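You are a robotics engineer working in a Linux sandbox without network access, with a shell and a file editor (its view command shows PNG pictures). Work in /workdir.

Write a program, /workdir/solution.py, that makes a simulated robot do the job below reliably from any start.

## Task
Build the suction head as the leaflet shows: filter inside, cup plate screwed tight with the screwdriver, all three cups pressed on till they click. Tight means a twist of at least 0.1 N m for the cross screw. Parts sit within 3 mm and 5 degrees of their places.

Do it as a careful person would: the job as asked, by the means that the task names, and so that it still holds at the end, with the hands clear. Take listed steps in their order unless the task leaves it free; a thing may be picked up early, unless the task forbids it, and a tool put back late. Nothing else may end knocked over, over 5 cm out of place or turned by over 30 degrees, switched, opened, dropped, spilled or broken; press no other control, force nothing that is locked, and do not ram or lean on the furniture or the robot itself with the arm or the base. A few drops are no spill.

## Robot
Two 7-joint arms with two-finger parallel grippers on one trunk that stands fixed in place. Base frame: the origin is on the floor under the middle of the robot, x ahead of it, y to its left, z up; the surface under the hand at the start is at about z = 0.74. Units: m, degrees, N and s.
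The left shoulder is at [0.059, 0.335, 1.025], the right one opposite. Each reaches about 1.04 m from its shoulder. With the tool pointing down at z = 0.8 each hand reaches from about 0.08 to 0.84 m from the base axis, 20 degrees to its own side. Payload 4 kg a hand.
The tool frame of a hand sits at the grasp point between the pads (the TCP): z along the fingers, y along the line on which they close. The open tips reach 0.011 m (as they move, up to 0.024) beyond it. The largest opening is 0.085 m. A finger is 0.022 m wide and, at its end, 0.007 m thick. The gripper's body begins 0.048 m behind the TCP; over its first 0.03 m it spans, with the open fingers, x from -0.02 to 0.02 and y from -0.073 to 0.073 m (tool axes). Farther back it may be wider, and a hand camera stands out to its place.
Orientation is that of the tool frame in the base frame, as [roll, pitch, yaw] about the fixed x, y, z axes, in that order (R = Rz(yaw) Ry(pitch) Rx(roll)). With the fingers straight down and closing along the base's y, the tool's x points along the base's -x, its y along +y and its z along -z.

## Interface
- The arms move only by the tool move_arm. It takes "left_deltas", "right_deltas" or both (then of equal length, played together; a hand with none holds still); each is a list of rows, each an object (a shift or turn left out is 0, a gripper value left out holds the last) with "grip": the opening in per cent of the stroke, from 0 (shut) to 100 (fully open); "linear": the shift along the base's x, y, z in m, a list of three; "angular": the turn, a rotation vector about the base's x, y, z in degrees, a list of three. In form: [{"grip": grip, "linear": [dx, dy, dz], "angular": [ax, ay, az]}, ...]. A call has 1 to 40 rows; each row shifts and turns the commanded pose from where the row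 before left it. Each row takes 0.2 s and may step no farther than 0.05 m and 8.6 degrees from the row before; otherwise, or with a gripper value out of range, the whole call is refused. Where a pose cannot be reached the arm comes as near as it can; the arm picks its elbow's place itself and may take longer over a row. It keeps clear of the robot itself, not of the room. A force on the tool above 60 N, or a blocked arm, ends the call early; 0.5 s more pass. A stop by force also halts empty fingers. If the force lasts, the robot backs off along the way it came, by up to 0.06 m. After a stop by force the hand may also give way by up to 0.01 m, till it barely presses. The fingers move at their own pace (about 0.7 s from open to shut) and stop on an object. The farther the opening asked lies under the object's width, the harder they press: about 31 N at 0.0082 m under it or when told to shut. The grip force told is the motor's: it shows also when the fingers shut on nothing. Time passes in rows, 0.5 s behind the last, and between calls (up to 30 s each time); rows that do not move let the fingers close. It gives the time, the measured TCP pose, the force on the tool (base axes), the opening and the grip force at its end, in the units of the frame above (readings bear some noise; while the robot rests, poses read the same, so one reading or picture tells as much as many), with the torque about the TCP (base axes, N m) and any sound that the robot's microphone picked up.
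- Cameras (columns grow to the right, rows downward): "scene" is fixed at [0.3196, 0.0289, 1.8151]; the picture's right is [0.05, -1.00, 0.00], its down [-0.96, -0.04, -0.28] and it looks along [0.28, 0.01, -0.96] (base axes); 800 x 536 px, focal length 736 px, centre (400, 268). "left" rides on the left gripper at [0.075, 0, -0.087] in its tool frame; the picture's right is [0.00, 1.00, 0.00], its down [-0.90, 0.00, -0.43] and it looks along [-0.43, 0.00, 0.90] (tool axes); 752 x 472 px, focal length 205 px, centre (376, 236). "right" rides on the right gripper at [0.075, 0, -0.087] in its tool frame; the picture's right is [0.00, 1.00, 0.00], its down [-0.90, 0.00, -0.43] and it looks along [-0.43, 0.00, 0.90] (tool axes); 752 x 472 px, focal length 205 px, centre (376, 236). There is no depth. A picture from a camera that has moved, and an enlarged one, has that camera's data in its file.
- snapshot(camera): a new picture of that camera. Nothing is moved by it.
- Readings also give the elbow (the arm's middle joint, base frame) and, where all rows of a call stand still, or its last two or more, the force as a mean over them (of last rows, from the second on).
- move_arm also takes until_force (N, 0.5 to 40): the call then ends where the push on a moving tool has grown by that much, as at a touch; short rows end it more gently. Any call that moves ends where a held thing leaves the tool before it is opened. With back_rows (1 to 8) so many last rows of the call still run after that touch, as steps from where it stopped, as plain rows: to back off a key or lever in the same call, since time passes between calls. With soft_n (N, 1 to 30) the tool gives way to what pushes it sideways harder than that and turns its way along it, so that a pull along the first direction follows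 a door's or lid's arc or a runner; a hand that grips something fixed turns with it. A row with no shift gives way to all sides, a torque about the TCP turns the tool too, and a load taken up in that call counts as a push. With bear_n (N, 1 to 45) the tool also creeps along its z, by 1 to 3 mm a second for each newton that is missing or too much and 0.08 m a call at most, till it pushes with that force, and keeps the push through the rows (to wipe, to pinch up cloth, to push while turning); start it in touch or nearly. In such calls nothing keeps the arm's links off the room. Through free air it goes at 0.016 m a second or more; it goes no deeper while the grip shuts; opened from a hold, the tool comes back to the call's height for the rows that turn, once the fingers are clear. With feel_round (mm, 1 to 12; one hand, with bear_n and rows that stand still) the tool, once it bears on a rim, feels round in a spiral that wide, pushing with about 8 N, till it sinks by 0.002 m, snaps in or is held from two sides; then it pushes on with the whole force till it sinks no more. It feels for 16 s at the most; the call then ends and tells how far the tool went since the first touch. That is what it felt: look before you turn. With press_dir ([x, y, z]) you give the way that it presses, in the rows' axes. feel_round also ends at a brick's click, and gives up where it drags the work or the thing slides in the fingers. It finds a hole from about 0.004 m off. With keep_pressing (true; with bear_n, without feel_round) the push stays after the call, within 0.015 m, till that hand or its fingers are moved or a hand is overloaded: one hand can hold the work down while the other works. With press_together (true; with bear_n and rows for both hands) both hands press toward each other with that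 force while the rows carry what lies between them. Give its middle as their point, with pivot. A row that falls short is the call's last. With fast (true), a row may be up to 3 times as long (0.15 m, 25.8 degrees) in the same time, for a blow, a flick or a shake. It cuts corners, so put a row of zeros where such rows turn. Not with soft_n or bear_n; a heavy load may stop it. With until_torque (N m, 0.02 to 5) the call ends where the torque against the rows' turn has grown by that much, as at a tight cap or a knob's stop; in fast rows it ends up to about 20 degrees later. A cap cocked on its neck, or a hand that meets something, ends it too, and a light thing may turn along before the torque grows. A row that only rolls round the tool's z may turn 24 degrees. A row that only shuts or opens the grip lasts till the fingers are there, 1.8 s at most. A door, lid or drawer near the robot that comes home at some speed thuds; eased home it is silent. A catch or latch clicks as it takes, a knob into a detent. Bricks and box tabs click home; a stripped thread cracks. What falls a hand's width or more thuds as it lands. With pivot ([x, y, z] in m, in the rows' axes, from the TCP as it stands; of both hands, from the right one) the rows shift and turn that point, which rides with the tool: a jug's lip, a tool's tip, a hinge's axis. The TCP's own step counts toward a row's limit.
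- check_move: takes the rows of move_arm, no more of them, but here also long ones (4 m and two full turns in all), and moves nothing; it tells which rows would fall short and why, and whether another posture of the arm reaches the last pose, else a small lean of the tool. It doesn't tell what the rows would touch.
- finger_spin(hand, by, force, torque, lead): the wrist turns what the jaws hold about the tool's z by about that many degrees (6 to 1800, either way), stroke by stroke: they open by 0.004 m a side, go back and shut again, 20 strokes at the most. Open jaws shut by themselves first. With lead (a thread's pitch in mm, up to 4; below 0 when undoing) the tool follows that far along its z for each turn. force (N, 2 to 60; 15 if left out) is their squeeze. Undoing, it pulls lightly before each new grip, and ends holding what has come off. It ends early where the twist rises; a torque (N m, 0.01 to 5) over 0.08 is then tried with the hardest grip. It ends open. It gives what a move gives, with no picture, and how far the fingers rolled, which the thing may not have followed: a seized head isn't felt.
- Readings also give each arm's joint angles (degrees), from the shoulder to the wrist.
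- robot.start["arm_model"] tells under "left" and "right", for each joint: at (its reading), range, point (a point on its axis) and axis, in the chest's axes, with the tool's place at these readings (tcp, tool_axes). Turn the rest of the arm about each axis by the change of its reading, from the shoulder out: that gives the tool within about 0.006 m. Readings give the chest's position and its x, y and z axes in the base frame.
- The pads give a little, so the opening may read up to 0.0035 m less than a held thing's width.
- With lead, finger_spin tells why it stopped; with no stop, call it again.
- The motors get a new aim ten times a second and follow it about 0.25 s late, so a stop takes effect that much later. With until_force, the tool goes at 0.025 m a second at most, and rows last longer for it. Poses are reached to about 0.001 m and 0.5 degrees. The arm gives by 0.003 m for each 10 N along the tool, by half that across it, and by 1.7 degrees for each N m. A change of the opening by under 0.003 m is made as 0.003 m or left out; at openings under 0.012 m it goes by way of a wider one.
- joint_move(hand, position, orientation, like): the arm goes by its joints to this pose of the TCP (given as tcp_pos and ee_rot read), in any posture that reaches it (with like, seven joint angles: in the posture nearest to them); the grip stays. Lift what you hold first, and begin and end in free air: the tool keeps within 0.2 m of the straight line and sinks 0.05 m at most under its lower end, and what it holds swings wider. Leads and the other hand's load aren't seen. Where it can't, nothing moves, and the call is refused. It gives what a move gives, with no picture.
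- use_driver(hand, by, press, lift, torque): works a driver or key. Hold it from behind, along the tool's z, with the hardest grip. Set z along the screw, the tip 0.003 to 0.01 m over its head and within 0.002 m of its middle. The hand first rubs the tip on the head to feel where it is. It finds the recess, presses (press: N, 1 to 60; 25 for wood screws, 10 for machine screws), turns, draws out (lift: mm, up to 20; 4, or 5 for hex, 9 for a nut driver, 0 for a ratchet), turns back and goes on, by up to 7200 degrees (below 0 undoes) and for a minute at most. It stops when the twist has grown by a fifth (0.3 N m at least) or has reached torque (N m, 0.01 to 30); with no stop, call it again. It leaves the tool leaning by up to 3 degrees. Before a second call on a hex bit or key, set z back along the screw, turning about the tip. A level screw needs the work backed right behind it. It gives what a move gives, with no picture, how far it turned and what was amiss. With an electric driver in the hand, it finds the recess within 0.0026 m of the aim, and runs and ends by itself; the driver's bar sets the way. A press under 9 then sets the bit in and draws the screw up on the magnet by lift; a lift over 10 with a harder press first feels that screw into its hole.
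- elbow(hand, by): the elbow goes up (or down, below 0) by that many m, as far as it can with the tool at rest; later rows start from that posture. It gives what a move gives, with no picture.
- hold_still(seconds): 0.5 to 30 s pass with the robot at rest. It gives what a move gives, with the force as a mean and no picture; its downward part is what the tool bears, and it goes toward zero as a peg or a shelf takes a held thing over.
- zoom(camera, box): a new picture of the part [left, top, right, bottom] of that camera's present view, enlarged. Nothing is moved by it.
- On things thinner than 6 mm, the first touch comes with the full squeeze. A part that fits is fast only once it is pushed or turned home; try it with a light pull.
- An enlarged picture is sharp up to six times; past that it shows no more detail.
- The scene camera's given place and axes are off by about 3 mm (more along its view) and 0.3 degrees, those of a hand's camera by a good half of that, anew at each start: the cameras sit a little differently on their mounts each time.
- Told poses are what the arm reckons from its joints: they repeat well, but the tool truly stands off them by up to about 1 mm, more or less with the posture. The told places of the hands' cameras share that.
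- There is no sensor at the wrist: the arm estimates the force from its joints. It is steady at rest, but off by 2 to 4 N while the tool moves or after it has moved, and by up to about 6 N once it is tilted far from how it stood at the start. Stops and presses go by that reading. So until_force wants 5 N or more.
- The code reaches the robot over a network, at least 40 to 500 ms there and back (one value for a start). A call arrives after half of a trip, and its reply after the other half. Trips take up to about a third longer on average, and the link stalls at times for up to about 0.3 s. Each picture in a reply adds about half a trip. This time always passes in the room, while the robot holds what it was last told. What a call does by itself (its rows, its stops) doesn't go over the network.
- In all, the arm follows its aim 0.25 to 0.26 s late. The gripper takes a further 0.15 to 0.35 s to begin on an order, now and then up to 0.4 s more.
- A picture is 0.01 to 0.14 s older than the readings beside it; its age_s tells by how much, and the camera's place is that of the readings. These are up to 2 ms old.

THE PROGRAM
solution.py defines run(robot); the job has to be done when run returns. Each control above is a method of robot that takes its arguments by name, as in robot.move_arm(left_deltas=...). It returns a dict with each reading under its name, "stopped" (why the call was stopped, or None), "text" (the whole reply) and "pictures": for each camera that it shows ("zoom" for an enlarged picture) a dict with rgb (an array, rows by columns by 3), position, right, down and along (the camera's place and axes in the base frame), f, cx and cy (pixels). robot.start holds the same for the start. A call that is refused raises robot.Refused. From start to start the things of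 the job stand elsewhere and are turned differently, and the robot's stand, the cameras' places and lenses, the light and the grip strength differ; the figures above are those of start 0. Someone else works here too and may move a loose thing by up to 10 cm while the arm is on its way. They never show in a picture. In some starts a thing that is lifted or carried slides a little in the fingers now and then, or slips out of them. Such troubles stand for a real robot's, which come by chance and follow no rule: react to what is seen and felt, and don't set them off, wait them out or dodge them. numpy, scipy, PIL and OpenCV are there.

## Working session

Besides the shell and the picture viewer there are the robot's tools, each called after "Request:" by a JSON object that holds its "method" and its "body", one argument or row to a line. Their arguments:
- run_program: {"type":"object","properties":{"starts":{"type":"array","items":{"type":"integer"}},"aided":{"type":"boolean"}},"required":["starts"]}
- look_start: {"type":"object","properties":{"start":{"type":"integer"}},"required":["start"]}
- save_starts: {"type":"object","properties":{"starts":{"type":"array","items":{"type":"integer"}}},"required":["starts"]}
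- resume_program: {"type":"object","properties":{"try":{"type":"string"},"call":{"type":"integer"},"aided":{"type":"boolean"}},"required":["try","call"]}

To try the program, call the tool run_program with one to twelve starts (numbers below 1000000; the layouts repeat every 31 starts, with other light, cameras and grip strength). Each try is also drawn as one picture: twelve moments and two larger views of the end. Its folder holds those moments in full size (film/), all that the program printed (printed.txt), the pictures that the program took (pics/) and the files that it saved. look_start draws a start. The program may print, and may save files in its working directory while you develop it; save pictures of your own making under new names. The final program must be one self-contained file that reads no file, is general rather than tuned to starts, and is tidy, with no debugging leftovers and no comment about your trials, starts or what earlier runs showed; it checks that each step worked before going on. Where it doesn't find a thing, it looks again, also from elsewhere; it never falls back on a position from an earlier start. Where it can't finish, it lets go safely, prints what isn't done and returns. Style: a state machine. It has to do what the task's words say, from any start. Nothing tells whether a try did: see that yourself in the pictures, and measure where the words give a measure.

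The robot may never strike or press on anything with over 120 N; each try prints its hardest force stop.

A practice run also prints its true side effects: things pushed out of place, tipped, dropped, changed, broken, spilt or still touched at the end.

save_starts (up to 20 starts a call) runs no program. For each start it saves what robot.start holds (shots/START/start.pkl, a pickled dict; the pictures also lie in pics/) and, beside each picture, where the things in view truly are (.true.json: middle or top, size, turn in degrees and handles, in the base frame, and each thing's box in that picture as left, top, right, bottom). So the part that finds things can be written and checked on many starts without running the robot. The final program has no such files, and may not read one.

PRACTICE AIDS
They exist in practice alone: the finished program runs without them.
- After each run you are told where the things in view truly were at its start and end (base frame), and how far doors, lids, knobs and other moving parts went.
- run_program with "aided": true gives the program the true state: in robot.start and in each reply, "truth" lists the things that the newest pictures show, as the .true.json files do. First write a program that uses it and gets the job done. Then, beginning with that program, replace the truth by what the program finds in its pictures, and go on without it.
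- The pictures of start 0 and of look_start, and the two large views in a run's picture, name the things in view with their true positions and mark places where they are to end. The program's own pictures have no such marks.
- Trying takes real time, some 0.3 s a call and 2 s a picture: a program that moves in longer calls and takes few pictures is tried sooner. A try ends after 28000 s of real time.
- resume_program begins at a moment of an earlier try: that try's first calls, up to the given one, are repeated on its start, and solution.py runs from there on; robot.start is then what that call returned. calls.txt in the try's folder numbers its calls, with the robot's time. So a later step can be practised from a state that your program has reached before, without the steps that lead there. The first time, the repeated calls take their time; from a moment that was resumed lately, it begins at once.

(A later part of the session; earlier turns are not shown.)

```bash
cd /workdir; wc -l src/*; cat src/10_geometry* src/15_models*
```

```text
  152 src/10_geometry.py
  139 src/15_models.py
  225 src/20_vision.py
  278 src/30_arm.py
  311 src/40_bench.py
  206 src/50_planner.py
  453 src/60_hands.py
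  205 src/70_job.py
 1969 total
"""Builds the suction head: filter, cup plate, two screws and three cups.

The job is a state machine (class Job). Each state finds what it needs in new
pictures, acts, checks the outcome and names the next state. Poses are 4 x 4
matrices in the base frame; lengths are in m, angles in degrees.
"""
import functools
import itertools
from collections import Counter
from contextlib import suppress
from dataclasses import dataclass, field, replace

import cv2
import numpy as np
from scipy.spatial.transform import Rotation

X, Y, Z = np.eye(3)
TABLE = 0.74


class Setback(Exception):
    """A step did not work; its state may be tried again."""


# --------------------------------------------------------------------- geometry

def unit(v):
    v = np.asarray(v, float)
    return v / np.linalg.norm(v, axis=-1, keepdims=True)


def turn(axis, degrees):
    return rotation(unit(axis) * degrees)


def rotation(vector):
    return cv2.Rodrigues(np.radians(vector))[0]


def rotation_vector(R):
    return Rotation.from_matrix(R).as_rotvec(degrees=True)


def heading(degrees):
    return turn(Z, degrees) @ X


def bearing(v):
    return float(np.degrees(np.arctan2(v[1], v[0])))


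def wrap(degrees):
    return (degrees + 180.0) % 360.0 - 180.0


def angle(a, b):
    return float(np.degrees(np.arccos(np.clip(unit(a) @ unit(b), -1, 1))))


def swing(a, b):
    """The least rotation that takes direction a to direction b."""
    axis = np.cross(a, b)
    return turn(axis, angle(a, b)) if np.linalg.norm(axis) > 1e-9 else np.eye(3)


def axes(z, x):
    """The rotation with this z axis and its x axis nearest to x."""
    z = unit(z)
    y = unit(np.cross(z, x))
    return np.column_stack([np.cross(y, z), y, z])


def pose(position=(0, 0, 0), R=np.eye(3)):
    T = np.eye(4)
    T[:3, :3], T[:3, 3] = R, position
    return T


def origin(T):
    return T[:3, 3]


def inverse(T):
    return pose(-T[:3, :3].T @ origin(T), T[:3, :3].T)


def apply(T, points):
    return np.asarray(points, float) @ T[:3, :3].T + origin(T)


def shifted(T, by):
    return pose(by) @ T


def raised(T, by):
    return shifted(T, by * Z)


def backed(T, by):
    """The tool pose T drawn back along its fingers."""
    return T @ pose(-by * Z)


def apart(a, b):
    """The level distance between two points."""
    return float(np.hypot(*(np.asarray(a)[:2] - np.asarray(b)[:2])))


def difference(A, B):
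    """The distance and the angle between two poses."""
    cosine = (np.sum(A[:3, :3] * B[:3, :3]) - 1) / 2
    return float(np.linalg.norm(origin(A) - origin(B))), float(np.degrees(np.arccos(np.clip(cosine, -1, 1))))


def near(A, B, distance, degrees):
    return all(np.less(difference(A, B), (distance, degrees)))


def tool_axes(yaw, lean=(0, 0, 0)):
    """Fingers down, turned by yaw about the vertical, then leaned by a rotation vector."""
    return rotation(lean) @ turn(Z, yaw) @ np.diag([-1.0, 1, -1])


def yaw_and_lean(R):
    lean = swing(-Z, R[:, 2])
    return bearing(-lean.T @ R[:, 0]), rotation_vector(lean)


def ring(radius, z, centre=(0, 0), n=32, phase=0.0):
    a = np.radians(phase + np.arange(n) * 360 / n)
    return np.column_stack([centre[0] + radius * np.cos(a), centre[1] + radius * np.sin(a), np.full(n, z)])


def lathe(*profile, centre=(0, 0)):
    """A turned body as convex solids, from (z, radius) pairs."""
    rings = [ring(r, z, centre) for z, r in profile]
    return [np.vstack(pair) for pair in zip(rings, rings[1:])]


def box(xs, ys, zs):
    return np.array(list(itertools.product(xs, ys, zs)), float)


def moved(T, solids):
    return [apply(T, s) for s in solids]


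def probing(pitch, rings):
    """Level offsets from the middle outward, on a grid of triangles."""
    grid = [pitch * (i * X + j * heading(60)) for i, j in itertools.product(range(-rings, rings + 1), repeat=2)]
    return sorted((p for p in grid if np.linalg.norm(p) < pitch * (rings + 0.01)), key=np.linalg.norm)


# ------------------------------------------------------------- the parts' shapes
# A turned part has its origin at the end that goes into the assembly; its z runs to the other end.

HOUSING_TOP = 0.075
SCREW_HOLES = np.array([[0, 0.035, 0], [0, -0.035, 0]])
NIPPLES = np.array([0.058 * heading(a) for a in (60, -60, 180)])
PLATE_TOP, NIPPLE_TOP, BOSS_TOP = 0.008, 0.023, 0.030
RACK_TOP, RECESS = 0.012, 0.003
FILTER_DEPTH, SCREW_TRAVEL, CUP_SEAT, LOOSE_CUP = 0.024, 0.006, 0.013, 0.021

FILTER = lathe((0, 0.016), (0.038, 0.016))
CUP = lathe((0, 0.0094), (0.012, 0.0094), (0.0162, 0.0162), (0.0178, 0.0162), (0.0213, 0.0128),
            (0.0253, 0.0173), (0.0269, 0.0173), (0.0294, 0.0144), (0.035, 0.0197), (0.036, 0.0197))
SHANK = lathe((0, 0.0022), (0.001, 0.003), (0.014, 0.003))
HEAD = lathe((0.014, 0.0055), (0.017, 0.0055), (0.0183, 0.004))
BIT = lathe((0, 0.001), (0.005, 0.0028), (0.013, 0.0028))
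WINGS = [np.vstack([box((-r, r), (-w, w), [z]) for z, r, w in ((0, 6e-4, 3e-4), (0.0045, 0.0028, 3e-4), (0.013, 0.0028, 0.0012))])
         @ turn(Z, a) for a in (0, 90)]
BLADE = lathe((0.013, 0.003), (0.103, 0.003))
HANDLE = lathe((0.103, 0.0107), (0.107, 0.0128), (0.122, 0.0122), (0.138, 0.0151), (0.154, 0.0164),
               (0.188, 0.0164), (0.197, 0.0153), (0.202, 0.007))
GREEN_ENDS = lathe((0.105, 0.012), (0.121, 0.012)) + lathe((0.185, 0.016), (0.199, 0.014))
TRIANGLE = [np.vstack([ring(0.0208, z, c) for c in NIPPLES for z in (0, PLATE_TOP)])]
BOSS = lathe((PLATE_TOP, 0.021), (BOSS_TOP, 0.021))
BRASS = [s for c in NIPPLES for s in [np.vstack([ring(0.0084, z, c, 6) for z in (PLATE_TOP, 0.0135)])]
         + lathe((0.0135, 0.0047), (NIPPLE_TOP, 0.0047), centre=c)]
PLATE_HOLES = [ring(0.0037, PLATE_TOP, c) for c in SCREW_HOLES]
PIN_HOLE = [ring(0.0034, PLATE_TOP, (0.035, 0))]

# The fixtures, from the middle of the housing's top.
SEAL = [ring(0.0235, 0.0005)]
TAPPED_HOLES = [ring(0.0032, 0, c) for c in SCREW_HOLES]
PIN = lathe((0, 0.003), (0.008, 0.003), centre=(0.035, 0))
BASE_PLATE = [box((-0.0655, 0.0655), (-0.0655, 0.0655), (-HOUSING_TOP, 0.008 - HOUSING_TOP))]
HOUSING = lathe((-HOUSING_TOP, 0.048), (0, 0.048)) + [box((0.04, 0.072), (-0.008, 0.008), (-0.05, -0.028))] \
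    + [s for x, y in itertools.product((-0.053, 0.053), repeat=2)
       for s in lathe((-HOUSING_TOP, 0.007), (0.015 - HOUSING_TOP, 0.007), centre=(x, y))]
RACK = [box((0.024, 0.094), (-0.327, -0.127), (-HOUSING_TOP, RACK_TOP - HOUSING_TOP)),
        box((-0.022, 0.024), (-0.287, -0.167), (-HOUSING_TOP, RACK_TOP - HOUSING_TOP))]
PEGS = [s for y in (-0.155, -0.227, -0.3) for s in lathe((-0.07, 0.005), (-0.05, 0.005), centre=(0.064, y))]
RACK_HOLES = [ring(0.003, RACK_TOP - HOUSING_TOP, (0, y)) for y in (-0.197, -0.257)]
TABLE_HALF = np.array([0.42, 0.62])

# The leaflet is a tent; it is known by the blue cups in its drawings (across, up the page).
LEAFLET = [box((-d, d), (-0.21, 0.21), (0, 0.265 * (1.08 - d / 0.0965))) for d in np.linspace(0.0965, 0.008, 12)]
LEAFLET_PRINT = np.array([(-0.091 + 0.342 * up, across, 0.94 * up - 0.011) for across, up in [
    (-0.161, 0.105), (-0.126, 0.034), (-0.09, 0.105), (-0.011, 0.115), (0.037, 0.091),
    (0.042, 0.132), (0.111, 0.143), (0.124, 0.099), (0.158, 0.082), (0.161, 0.111)]])


@dataclass(eq=False)
class Kind:
    """A kind of loose thing: its looks, how it is gripped, and how it lies on its side."""
    name: str
    count: int
    looks: list
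    length: float
    width: float
    grip_at: float
    grip_depth: float
    slope: float = 0.0
    lying_height: float = 0.0
    more_solids: list = field(default_factory=list)

    @property
    def solids(self):
        return [s for _, solids in self.looks for s in solids] + self.more_solids

    @property
    def radius(self):
        return float(np.linalg.norm(np.vstack(self.solids) - self.length / 2 * Z, axis=1).max())

    def lying(self, foot, direction):
        tilted = axes(turn(Z, direction) @ turn(Y, -self.slope) @ X, Z)
        return pose(foot + self.lying_height * Z, tilted) @ pose(-self.length / 2 * Z)

    def standing(self, foot, yaw=0.0):
        return pose(foot, turn(Z, yaw))

    def upended(self, foot, yaw=0.0):
        return pose(foot + self.length * Z, turn(Z, yaw) @ turn(X, 180))


AIR_FILTER = Kind("filter", 1, [("orange", FILTER)], length=0.038,
                  width=0.032, grip_at=0.033, grip_depth=0.006, lying_height=0.016)
CUP_PLATE = Kind("plate", 1, [("brass", BRASS), ("dark", PLATE_HOLES + PIN_HOLE)], length=BOSS_TOP,
                 width=0.042, grip_at=0.021, grip_depth=0.009, more_solids=TRIANGLE + BOSS)
SCREW = Kind("screw", 2, [("rough", SHANK + HEAD)], length=0.018,
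             width=0.011, grip_at=0.0157, grip_depth=0.002, slope=12, lying_height=0.0043)
SUCTION_CUP = Kind("cup", 3, [("blue", CUP)], length=0.036,
                   width=0.039, grip_at=0.031, grip_depth=0.014, slope=16, lying_height=0.0168)
DRIVER = Kind("screwdriver", 1, [("dark", HANDLE), ("dark", BIT)], length=0.202,
              width=0.006, grip_at=0.085, grip_depth=0.007, slope=3.3, lying_height=0.0148, more_solids=BLADE)
KINDS = (AIR_FILTER, CUP_PLATE, SCREW, SUCTION_CUP, DRIVER)

# What shows of a screw on the wooden rack, of a thing in the fingers, and of a part in its seat.
SCREW_ON_WOOD = [("blue", SHANK + HEAD)]
HELD_LOOKS = {CUP_PLATE: CUP_PLATE.looks + [("grey", TRIANGLE)],
              SCREW: [("grey", SHANK + HEAD), ("grey", [ring(0.0044, 0.0183)])],
              DRIVER: [("grey", HANDLE), ("grey", BLADE), ("dark", BIT)]}
SEATED_LOOKS = {AIR_FILTER: [("orange", lathe((FILTER_DEPTH, 0.016), (0.038, 0.016)))],
                SCREW: [("grey", [ring(0.0044, 0.018)]), ("grey", [ring(0.0028, 0.018)]),
                        ("grey", lathe((0.014, 0.0053), (0.017, 0.0053), (0.018, 0.0044)))],
                CUP_PLATE: CUP_PLATE.looks, SUCTION_CUP: SUCTION_CUP.looks}


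@dataclass(eq=False)
class Thing:
    kind: Kind
    pose: np.ndarray
    quality: float = 1.0

    def along(self, length):
        return apply(self.pose, length * Z)

    @property
    def middle(self):
        return self.along(self.kind.length / 2)

    @property
    def axis(self):
        return self.pose[:3, 2]

    @property
    def upright(self):
        return self.axis[2] > 0.8

    @property
    def lies(self):
        return abs(self.axis[2]) < 0.8

    @property
    def solids(self):
        return moved(self.pose, self.kind.solids)

    @property
    def floor(self):
        return np.vstack(self.solids)[:, 2].min()
```

```bash
cd /workdir; cat src/20_vision*
```

```text
# ----------------------------------------------------------------------- vision

SHADES = {"grey": (1 / 3, 1 / 3, 1 / 3), "dark": (-1 / 3, -1 / 3, -1 / 3), "blue": (-1.5, 0, 1.5),
          "orange": (2, -1.5, -0.5), "red": (3, -3, 0), "green": (-2.5, 5, -2.5), "brass": (1, 1, -2)}


def smooth(image, sigma):
    return cv2.GaussianBlur(image.astype(np.float32), (0, 0), sigma)


def disc(radius):
    return cv2.getStructuringElement(cv2.MORPH_ELLIPSE, (2 * int(round(radius)) + 1,) * 2)


def grown(mask, pixels):
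    return cv2.dilate(mask.astype(np.uint8), disc(pixels)) > 0


class View:
    """A picture with its camera. Its colours are scaled so that the table is near 1."""

    def __init__(self, picture, white, error=0.0, hidden=()):
        self.rgb = picture["rgb"].astype(np.float32) / np.float32(white)
        self.position = np.asarray(picture["position"], float) + error
        self.axes = np.array([picture[k] for k in ("right", "down", "along")], float)
        self.f, self.centre = picture["f"], np.array([picture["cx"], picture["cy"]]) - 0.5
        self.size = np.array(self.rgb.shape[1::-1])
        self.hidden = [solid for solid in hidden if self.cover([solid]).any()]
        self.shades = {}

    def shade(self, name):
        """The picture with its colours mixed so that one kind of surface stands out."""
        if name not in self.shades:
            self.shades[name] = self.roughness() if name == "rough" else self.rgb @ np.float32(SHADES[name])
        return self.shades[name]

    def tint(self, name):
        """Like shade, but the same in light and shadow."""
        return smooth(self.shade(name), 0.8) / (smooth(self.rgb.max(axis=2), 0.8) + 0.06)

    def roughness(self):
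        """Fine detail on colourless surfaces: a screw has it, the table and shadows have not."""
        grey = self.shade("grey")
        detail = smooth(np.abs(smooth(grey, 0.8) - smooth(grey, 2.2)), 1.4) / (smooth(grey, 15) + 0.05)
        detail = np.maximum(detail - 1.2 * np.median(detail), 0)
        coloured = (np.abs(self.tint("blue")) > 0.5) | (self.tint("green") > 0.6)
        return detail / (detail + 0.008) * (smooth(coloured, 3.5) < 0.06)

    def project(self, points):
        d = (np.asarray(points) - self.position) @ self.axes.T
        return self.centre + self.f * d[..., :2] / np.maximum(d[..., 2:], 0.005)

    def at_height(self, pixel, z):
        ray = np.append((np.asarray(pixel) - self.centre) / self.f, 1) @ self.axes
        return self.position + ray * (z - self.position[2]) / ray[2]

    def scale(self, point):
        """Pixels per metre at a point."""
        return self.f / max(0.005, (point - self.position) @ self.axes[2])

    def shows(self, points, margin=3):
        uv = self.project(points)
        return np.all((uv > margin) & (uv < self.size - 1 - margin), axis=-1)

    def share(self, points):
        """The share of these points that are in the picture and not behind the robot."""
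        us, vs = np.clip(self.project(points), 0, self.size - 1).round().astype(int).T
        return float(np.mean(self.shows(points) & ~self.cover(self.hidden)[vs, us]))

    def cover(self, solids):
        """The pixels that these solids cover."""
        mask = np.zeros(self.size[::-1], np.uint8)
        for solid in solids:
            corners = np.clip(self.project(solid), -2e4, 2e4).round().astype(np.int32)
            cv2.fillConvexPoly(mask, cv2.convexHull(corners), 1)
        return mask > 0

    def spots(self, mask, z, least, most):
        """The middles of the mask's blobs whose inner radius lies within bounds, at height z."""
        depth = cv2.distanceTransform(mask.astype(np.uint8), cv2.DIST_L2, 5)
        peaks = np.argwhere((depth > 0) & (depth == cv2.dilate(depth, np.ones((5, 5)))))
        found, taken = [], []
        for v, u in sorted(peaks, key=lambda p: -depth[p[0], p[1]])[:1500]:
            point = self.at_height((u, v), z)
            radius = depth[v, u] / self.scale(point)
            if radius >= least and all(apart(point, p) > 1.6 * r for p, r in taken):
                taken.append((point, radius))
                if radius <= most:
                    found.append(point)
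        return found

    def hull(self, solid):
        """A convex solid's corners on its outline, their pixels, and its edges' outward normals."""
        uv = self.project(solid)
        order = cv2.convexHull(uv.astype(np.float32), returnPoints=False)[:, 0]
        edges = np.roll(uv[order], -1, axis=0) - uv[order]
        keep = np.linalg.norm(edges, axis=1) > 1e-6
        return solid[order][keep], uv[order][keep], unit(edges[keep]) @ [[0, -1], [1, 0]]

    def outline(self, solids, hidden=(), count=160):
        """Points on the visible outline of a union of convex solids, and its normals in the picture."""
        hulls = [self.hull(s) for s in [*solids, *hidden, *self.hidden]]
        points, normals = [], []
        spans = [np.linalg.norm(np.roll(uv, -1, axis=0) - uv, axis=1) for _, uv, _ in hulls[:len(solids)]]
        spacing = sum(s.sum() for s in spans) / (3 * count)
        for i, span in enumerate(spans):
            corners, _, outward = hulls[i]
            ends = np.cumsum(span)
            way = np.arange(spacing / 2, ends[-1], spacing)
            k = np.searchsorted(ends, way)
            back = ((ends[k] - way) / span[k])[:, None]
            p = back * corners[k] + (1 - back) * np.roll(corners, -1, axis=0)[k]
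            uv, free = self.project(p) + 0.1 * outward[k], self.shows(p)
            for j, (_, pixels, sides) in enumerate(hulls):
                if j != i and len(pixels) > 2:
                    free &= (uv @ sides.T - np.sum(pixels * sides, axis=1)).max(axis=1) > 0
            points.append(p[free])
            normals.append(outward[k][free])
        points, normals = np.vstack(points), np.vstack(normals)
        every = max(1, len(points) // count)
        return points[::every], normals[::every]


class Camera:
    """One of the robot's cameras. Its place and error are told in the frame of what carries it."""

    def __init__(self, robot, name, carrier=np.eye(4)):
        self.robot, self.name = robot, name
        picture = robot.snapshot(camera=name)["pictures"][name]
        directions = np.transpose([picture[k] for k in ("right", "down", "along")])
        self.place = inverse(carrier) @ pose(picture["position"], directions)
        self.f, self.centre = picture["f"], np.array([picture["cx"], picture["cy"]])
        self.size = np.array(picture["rgb"].shape[1::-1])
        self.white, self.error = np.ones(3), np.zeros(3)

    def look(self, point=None, radius=None, carrier=np.eye(4), hidden=()):
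        """A new picture: the whole view, or enlarged so that it shows this radius round the point."""
        error = carrier[:3, :3] @ self.error
        if point is None:
            picture = self.robot.snapshot(camera=self.name)["pictures"][self.name]
        else:
            seen = apply(inverse(carrier @ self.place), point - error)
            scale = self.f / max(seen[2], 0.02)
            half = self.size * np.clip(radius * scale / self.size[1], 1 / 12, 1 / 2.02)
            middle = np.clip(self.centre + scale * seen[:2], half, self.size - half)
            corners = np.r_[middle - half, middle + half].tolist()
            picture = self.robot.zoom(camera=self.name, box=corners)["pictures"]["zoom"]
        return View(picture, self.white, error, hidden)

    def balance(self, view):
        """Takes the commonest colour of a picture, the table's, as white."""
        self.white = self.white * np.median(view.rgb.reshape(-1, 3), axis=0)


class Edges:
    """Tells how well an outline, moved in many ways, lies on the edges of one picture."""

    def __init__(self, view, name, points, normals, doubt):
        self.view, self.points, self.normals, self.signed = view, points, normals, name != "grey"
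        scale = view.scale(points.mean(axis=0))
        blur = max(1.1, 0.4 * doubt * scale, 0.0007 * scale if name == "rough" else 0)
        uv = view.project(points)
        border = 3 * (doubt * scale + blur) + 4
        self.corner = np.maximum(uv.min(axis=0) - border, 0).astype(int)
        right, bottom = (uv.max(axis=0) + border).astype(int)
        part = smooth(view.shade(name)[self.corner[1]:bottom, self.corner[0]:right], blur)
        self.slopes = np.dstack(np.gradient(part)[::-1]).astype(np.float32) * np.float32(2.5 * np.hypot(blur, 1.3))

    def strength(self, points):
        uv = (self.view.project(points) - self.corner).astype(np.float32)
        slope = cv2.remap(self.slopes, uv[..., 0], uv[..., 1], cv2.INTER_CUBIC)
        across = -np.sum(slope * self.normals, axis=-1)
        along = slope[..., 0] * self.normals[:, 1] - slope[..., 1] * self.normals[:, 0]
        edge = np.maximum((across if self.signed else np.abs(across)) - 0.7 * np.abs(along), 0)
        return edge / (edge + 0.25)


def fit(views, looks, T, shift, twist=(0, 0, 0), frame=np.eye(3), hidden=(), rounds=4, tries=160):
    """Moves a model from pose T till its outlines lie on the edges of the pictures.

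    looks is a list of (shade name, solids). shift and twist tell how far the pose may be off
    along and about the axes of frame. Returns the pose and its quality, from 0 to 1.
    """
    random = np.random.default_rng(0)
    leeway = np.r_[shift, np.radians(twist)]
    size = max(np.linalg.norm(s, axis=1).max() for _, solids in looks for s in solids)
    mean, spread, quality = np.zeros(6), np.diag((leeway > 0) * 1.0), 0.0

    def placed(x):
        change = np.atleast_2d(x) * leeway
        return Rotation.from_rotvec(change[:, 3:] @ frame.T).as_matrix() @ T[:3, :3], origin(T) + change[:, :3] @ frame.T

    doubt = max(max(shift), 0.5 * size * leeway[3:].max())
    for _ in range(rounds):
        now = pose(*[a[0] for a in placed(mean)][::-1])
        edges = []
        for view, (name, solids) in itertools.product(views, looks):
            points, normals = view.outline(moved(now, solids), hidden)
            if len(points) >= 12:
                edges.append((Edges(view, name, points, normals, doubt), apply(inverse(now), points)))
        if not edges:
            return T, 0.0
        for _ in range(4):
            x = np.clip(mean + random.standard_normal((tries, 6)) @ spread, -3, 3)
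            x[0] = mean
            R, p = placed(x)
            marks = np.mean([e.strength(local @ R.transpose(0, 2, 1) + p[:, None]).mean(axis=1) for e, local in edges], 0)
            best = x[np.argsort(-marks * (1 - 0.006 * np.sum(x ** 2, axis=1)))[:tries // 8]]
            values, vectors = np.linalg.eigh(np.cov(best.T) + np.outer(best.mean(0) - mean, best.mean(0) - mean) / 2)
            mean, spread, quality = best.mean(axis=0), (vectors * np.sqrt(np.maximum(values, 0))).T, marks.max()
        doubt /= 3
        spread = 1.3 * spread + np.diag(leeway > 0) * 0.3 * doubt / max(max(shift), 1e-4)
    return pose(*[a[0] for a in placed(mean)][::-1]), float(quality)



def best_fit(starts, fit_from, enough):
    """The best result of fitting from one pose after the other, till a result is good enough."""
    best = starts[0], 0.0
    for T in starts:
        best = max(best, fit_from(T), key=lambda result: result[1])
        if best[1] > enough:
            break
    return best
```

```bash
cd /workdir; cat src/30_arm*
```

```text
# ------------------------------------------------------------------------- arms

STROKE = 0.085
UPPER_ARM, FOREARM, WRIST = 0.4208, 0.3143, 0.3095
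PAD_HALF_WIDTH, PAD_CORNER = 0.0109, 0.0047

# The way along which a hand draws back (x, y, yaw), as far as it takes to clear the scene camera's view.
RETREAT = ((0.28, 0.55, 90), (0.114, 0.68, 130), (-0.105, 0.644, 165))


def fingertip(opening):
    """How far the fingertips reach beyond the TCP."""
    return 0.024 - 0.057 * (1 - np.sqrt(1 - (opening / 0.114 - 0.088) ** 2))


def pad(opening):
    """The outline of a finger's pad, halfway between the fingers in the tool frame."""
    tip, arc = fingertip(opening), np.radians(np.linspace(0, 90, 7))
    half = np.column_stack([PAD_HALF_WIDTH - PAD_CORNER * (1 - np.cos(arc)), 0 * arc, tip - PAD_CORNER * (1 - np.sin(arc))])
    half = np.vstack([[PAD_HALF_WIDTH, 0, tip - 0.0372], half])
    return np.vstack([half, half[::-1] * [-1, 1, 1]])


def hand_boxes(opening):
    """The hand as boxes (low corner, high corner) in the tool frame: six of the fingers, then the rest."""
    tip, w = fingertip(opening), opening / 2
    fingers = [((-0.011, w, tip - 0.006), (0.011, w + 0.0075, tip)),
               ((-0.0115, w, tip - 0.034), (0.0115, w + 0.014, tip - 0.006)),
               ((-0.02, w, tip - 0.058), (0.02, w + 0.032, tip - 0.034))]
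    fingers += [((a[0], -b[1], a[2]), (b[0], -a[1], b[2])) for a, b in fingers]
    knuckles = max(0.063, w + 0.031)
    return np.array(fingers + [((-0.02, -knuckles, -0.095), (0.02, knuckles, min(tip - 0.052, -0.03))),
                               ((-0.046, -0.044, -0.15), (0.046, 0.044, -0.076)),
                               ((0.04, -0.02, -0.125), (0.1, 0.02, -0.078)),
                               ((-0.07, -0.05, -0.2), (0.085, 0.05, -0.135)),
                               ((-0.05, -0.05, -0.36), (0.05, 0.05, -0.2))])


@functools.lru_cache
def hand_points(opening):
    """Points all over the hand's surface, in the tool frame."""
    points = []
    for low, high in hand_boxes(opening):
        spacing = 0.003 + 0.07 * (0.024 - high[2])
        lines = [np.linspace(a, b, int((b - a) / spacing) + 2) for a, b in zip(low, high)]
        grid = np.stack(np.meshgrid(*lines), axis=-1).reshape(-1, 3)
        points.append(grid[np.any(np.isclose(grid, low) | np.isclose(grid, high), axis=1)])
    points, outline = np.vstack(points), pad(opening)[:8]
    at_tips = points[:, 2] > outline[1, 2]
    width = np.interp(points[at_tips, 2], outline[:, 2], outline[:, 0])
    points[at_tips, 0] = np.clip(points[at_tips, 0], -width, width)
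    return points


def eased(steps):
    """The shares of a way of so many steps, row by row, with a gentle start and end."""
    n = int(np.ceil(steps)) + 2
    pace = np.minimum(2.5, np.minimum(np.arange(1, n + 1), np.arange(n, 0, -1)))
    return np.cumsum(pace) / pace.sum()


class Arm:
    """One arm: its readings, its camera, and its load in the tool frame."""

    def __init__(self, robot, name, readings):
        self.robot, self.name, self.readings = robot, name, readings
        self.side = 1 if name == "left" else -1
        self.shoulder = np.array([0.059, 0.335 * self.side, 1.025])
        self.retreat = [pose([x, y * self.side, 0.95], tool_axes(yaw * self.side)) for x, y, yaw in RETREAT]
        self.parking = 0
        self.camera = Camera(robot, name, self.pose)
        self.load, self.at_rest, self.clicks = None, True, 0

    def read(self, key):
        return self.readings[f"{self.name}_{key}"]

    @property
    def pose(self):
        return pose(self.read("tcp_pos"), Rotation.from_euler("xyz", self.read("ee_rot"), degrees=True).as_matrix())

    @property
    def opening(self):
        return self.read("opening")

    @property
    def parked(self):
        return near(self.pose, self.retreat[self.parking], 0.01, 5)

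    @property
    def flipped(self):
        """Whether the shoulder has turned over, which leaves its first joint too little room."""
        return self.read("joint angles")[1] < 0

    @property
    def held(self):
        """The load in the base frame."""
        return Thing(self.load.kind, self.pose @ self.load.pose)

    @property
    def solids(self):
        """Hulls round the parts of the hand, the six of the fingers first, and round the arm's links."""
        joints, cube = [self.shoulder, self.read("elbow"), origin(backed(self.pose, WRIST))], box(*[(-0.055, 0.055)] * 3)
        return moved(self.pose, [box(*corners.T) for corners in hand_boxes(self.opening)]) \
            + [np.vstack([a + cube, b + cube]) for a, b in zip(joints, joints[1:])]

    def points(self):
        """Points all over the hand and its load, in the tool frame."""
        return np.vstack([hand_points(round(self.opening, 3)), *(self.load.solids if self.load else [])])

    # Reach

    def posture(self, T):
        """For a tool pose: the arm's stretch, the wrist's bend and roll, and the yaw that centres the last joint."""
        way = origin(T) - WRIST * T[:3, 2] - self.shoulder
        stretch = np.linalg.norm(way)
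        dip = np.arccos(np.clip((stretch ** 2 + FOREARM ** 2 - UPPER_ARM ** 2) / (2 * stretch * FOREARM), -1, 1))
        forearm = turn([-way[1], way[0], 0], np.degrees(dip)) @ way
        roll = wrap(bearing(swing(T[:3, 2], -Z) @ forearm) - bearing(way))
        return stretch, angle(forearm, T[:3, 2]), roll, bearing(way) + roll + 163 * self.side

    def strain(self, T):
        """How awkward a tool pose is for this arm: 0 if easy, infinite if out of reach."""
        stretch, bend, roll, middle = self.posture(T)
        last_joint = abs(wrap(yaw_and_lean(T[:3, :3])[0] - middle))
        if not (0.3 < stretch < 0.724 and 22 < bend < 114 and abs(roll) < 125 and last_joint < 155):
            return np.inf
        return sum(max(0, excess) for excess in ((stretch - 0.69) / 0.015, (45 - bend) / 10, (bend - 100) / 7,
                                                 (abs(roll) - 90) / 15, (last_joint - 115) / 15))

    def within_reach(self, T):
        """The pose, drawn level toward the shoulder as far as the arm's length asks."""
        way = origin(backed(T, WRIST)) - self.shoulder
        excess = np.hypot(*way[:2]) - np.sqrt(0.722 ** 2 - way[2] ** 2)
        return shifted(T, -max(0, excess) * unit(way * [1, 1, 0]))

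    def path(self, goals, step=0.04, turn_step=7.0):
        """Poses in short steps from the hand's pose through the goals; long turns go the way that the last joint allows."""
        poses, T = [], self.pose
        for goal in goals:
            (yaw, lean), (new_yaw, new_lean) = yaw_and_lean(T[:3, :3]), yaw_and_lean(goal[:3, :3])
            spin, way = wrap(new_yaw - yaw), origin(goal) - origin(T)
            if abs(spin) > 5 or np.linalg.norm(way) > 0.1:
                middle, new_middle = self.posture(T)[3], self.posture(goal)[3]
                spin = new_middle + wrap(new_yaw - new_middle) - middle - wrap(yaw - middle)
            steps = max(np.linalg.norm(way) / step, (abs(spin) + np.linalg.norm(new_lean - lean)) / turn_step)
            if steps > 1e-3:
                poses += [pose(origin(T) + k * way, tool_axes(yaw + k * spin, lean + k * (new_lean - lean)))
                          for k in eased(steps)]
            T = goal
        return poses or [T]

    def rows(self, poses):
        return [{"linear": (origin(b) - origin(a)).tolist(), "angular": rotation_vector(b[:3, :3] @ a[:3, :3].T).tolist()}
                for a, b in zip([self.pose] + poses, poses)]

    def can_follow(self, goals):
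        """Asks the robot whether the whole way through the goals is in reach."""
        poses = self.path(goals)
        poses = poses[::-1][::len(poses) // 40 + 1][::-1]
        try:
            reply = self.robot.check_move(**{self.name + "_deltas": self.rows(poses)})
        except self.robot.Refused:
            return False
        return "every row is in reach" in reply["text"]

    # Moves

    def call(self, tool, **arguments):
        try:
            reply = getattr(self.robot, tool)(**arguments)
        except self.robot.Refused as refusal:
            raise Setback(f"the robot refused {tool}: {refusal}")
        self.readings.update(reply)
        self.at_rest = tool == "hold_still"
        self.clicks += "snap" in reply["text"].partition("heard")[2]
        if self.load and (self.opening < 0.002 or "left the tool" in (reply["stopped"] or "")):
            name, self.load = self.load.kind.name, None
            raise Setback(f"the {name} slipped out of the {self.name} hand")
        return reply

    def play(self, rows, **options):
        return self.call("move_arm", **{self.name + "_deltas": rows}, **options)

    def move(self, *goals, step=0.04, turn_step=7.0, **options):
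        """Moves through the goals; returns why it was stopped, or None."""
        poses = self.path(goals, step, turn_step)
        for first in range(0, len(poses), 40):
            part = poses[first:first + 40]
            stop = self.play(self.rows(part), **options)["stopped"]
            if not stop and not options and not near(self.pose, part[-1], 0.005, 3):
                stop = self.play(self.rows(self.path(part[-1:], step, turn_step)[:40]))["stopped"]
            if stop or not near(self.pose, part[-1], 0.01, 4):
                return stop or "it fell short"
        return None

    def go(self, *goals, **options):
        stop = self.move(*goals, **options)
        if stop:
            raise Setback(f"the {self.name} hand was stopped: {stop}")

    def rest(self):
        if not self.at_rest:
            self.call("hold_still", seconds=0.6)

    def go_exactly(self, goal):
        """Goes to a nearby pose, and again while the hand comes to rest beside it."""
        for _ in range(3):
            self.rest()
            if near(self.pose, goal, 0.0003, 0.3):
                break
            self.go(goal, step=0.01, turn_step=4)

    def lift(self, height, step=0.015):
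        self.go(self.within_reach(raised(self.pose, height)), step=step)
        self.rest()

    def lower(self, depth, force=6.0, step=0.002):
        """Goes down gently; returns whether the hand or its load touched something on the way."""
        return bool(self.move(raised(self.pose, -depth), step=step, until_force=force))

    def press(self, lowest):
        """Pushes down ever harder, till something clicks or the hand sinks to the lowest height; then eases off."""
        clicks, aim = self.clicks, origin(self.pose)[2]
        while self.clicks == clicks and self.read("wrist_force")[2] < 32 and aim + 0.03 > origin(self.pose)[2] > lowest:
            self.play([{"linear": [0, 0, -0.002]}] * 2 + [{}])
            aim -= 0.004
        self.play([{"linear": [0, 0, (origin(self.pose)[2] - aim) / 4]}] * 4)

    def twist(self, point, axis, degrees, pace):
        """Presses along an axis and turns clockwise about it; returns whether the twist rose and stopped it."""
        step = pose(point, turn(axis, -pace)) @ pose(-point)
        for done in np.arange(0, degrees, 30 * pace):
            count = min(30, round((degrees - done) / pace))
            poses = [np.linalg.matrix_power(step, k + 1) @ self.pose for k in range(count)]
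            stop = self.play(self.rows(poses), bear_n=10, press_dir=(-axis).tolist(), until_torque=0.4)["stopped"]
            if stop and "torque" not in stop:
                raise Setback(f"the {self.name} hand was stopped: {stop}")
            if stop:
                return True
        return False

    def grip(self, opening):
        self.play([{"grip": float(np.clip(100 * opening / STROKE, 0, 100))}])

    def let_go(self, opening):
        self.load = None
        self.grip(opening)
        self.rest()

    # Looks

    def look(self, point=None, radius=None):
        self.rest()
        return self.camera.look(point, radius, self.pose, self.solids[:6])

    def unwind(self):
        """Takes the arm by its joints into its working posture, over the table's near side."""
        self.call("joint_move", hand=self.name, position=[0.36, 0.24 * self.side, 0.95],
                  orientation=[180, 0, wrap(180 + 30 * self.side)], like=[-10, 18, -30, 120, 15, 45, 115])

    def calibrate(self):
        """Learns the table's colour and, from the open fingers' outline, where the camera truly sits."""
        self.grip(STROKE)
        self.lift(-0.09, step=0.03)
        self.camera.balance(self.look(apply(self.pose, [0.05, 0, 0.1]), 0.05))
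        pads = [np.vstack([pad(STROKE) + side * y * Y for y in (0.0425, 0.049)]) for side in (1, -1)]
        results = []
        for _ in range(2):
            self.go(shifted(self.pose, 0.09 * self.side * Y))
            self.rest()
            view = self.camera.look(origin(self.pose), 0.05, self.pose)
            seen, quality = fit([view], [("dark", pads)], self.pose, (0.002, 0.002, 0.003), frame=self.pose[:3, :3], rounds=5)
            results.append((quality, origin(inverse(self.pose) @ seen)))
        quality, offset = max(results, key=lambda result: result[0])
        if quality < 0.25:
            raise Setback(f"the {self.name} camera does not show the fingers")
        self.camera.error = self.camera.error - offset
```

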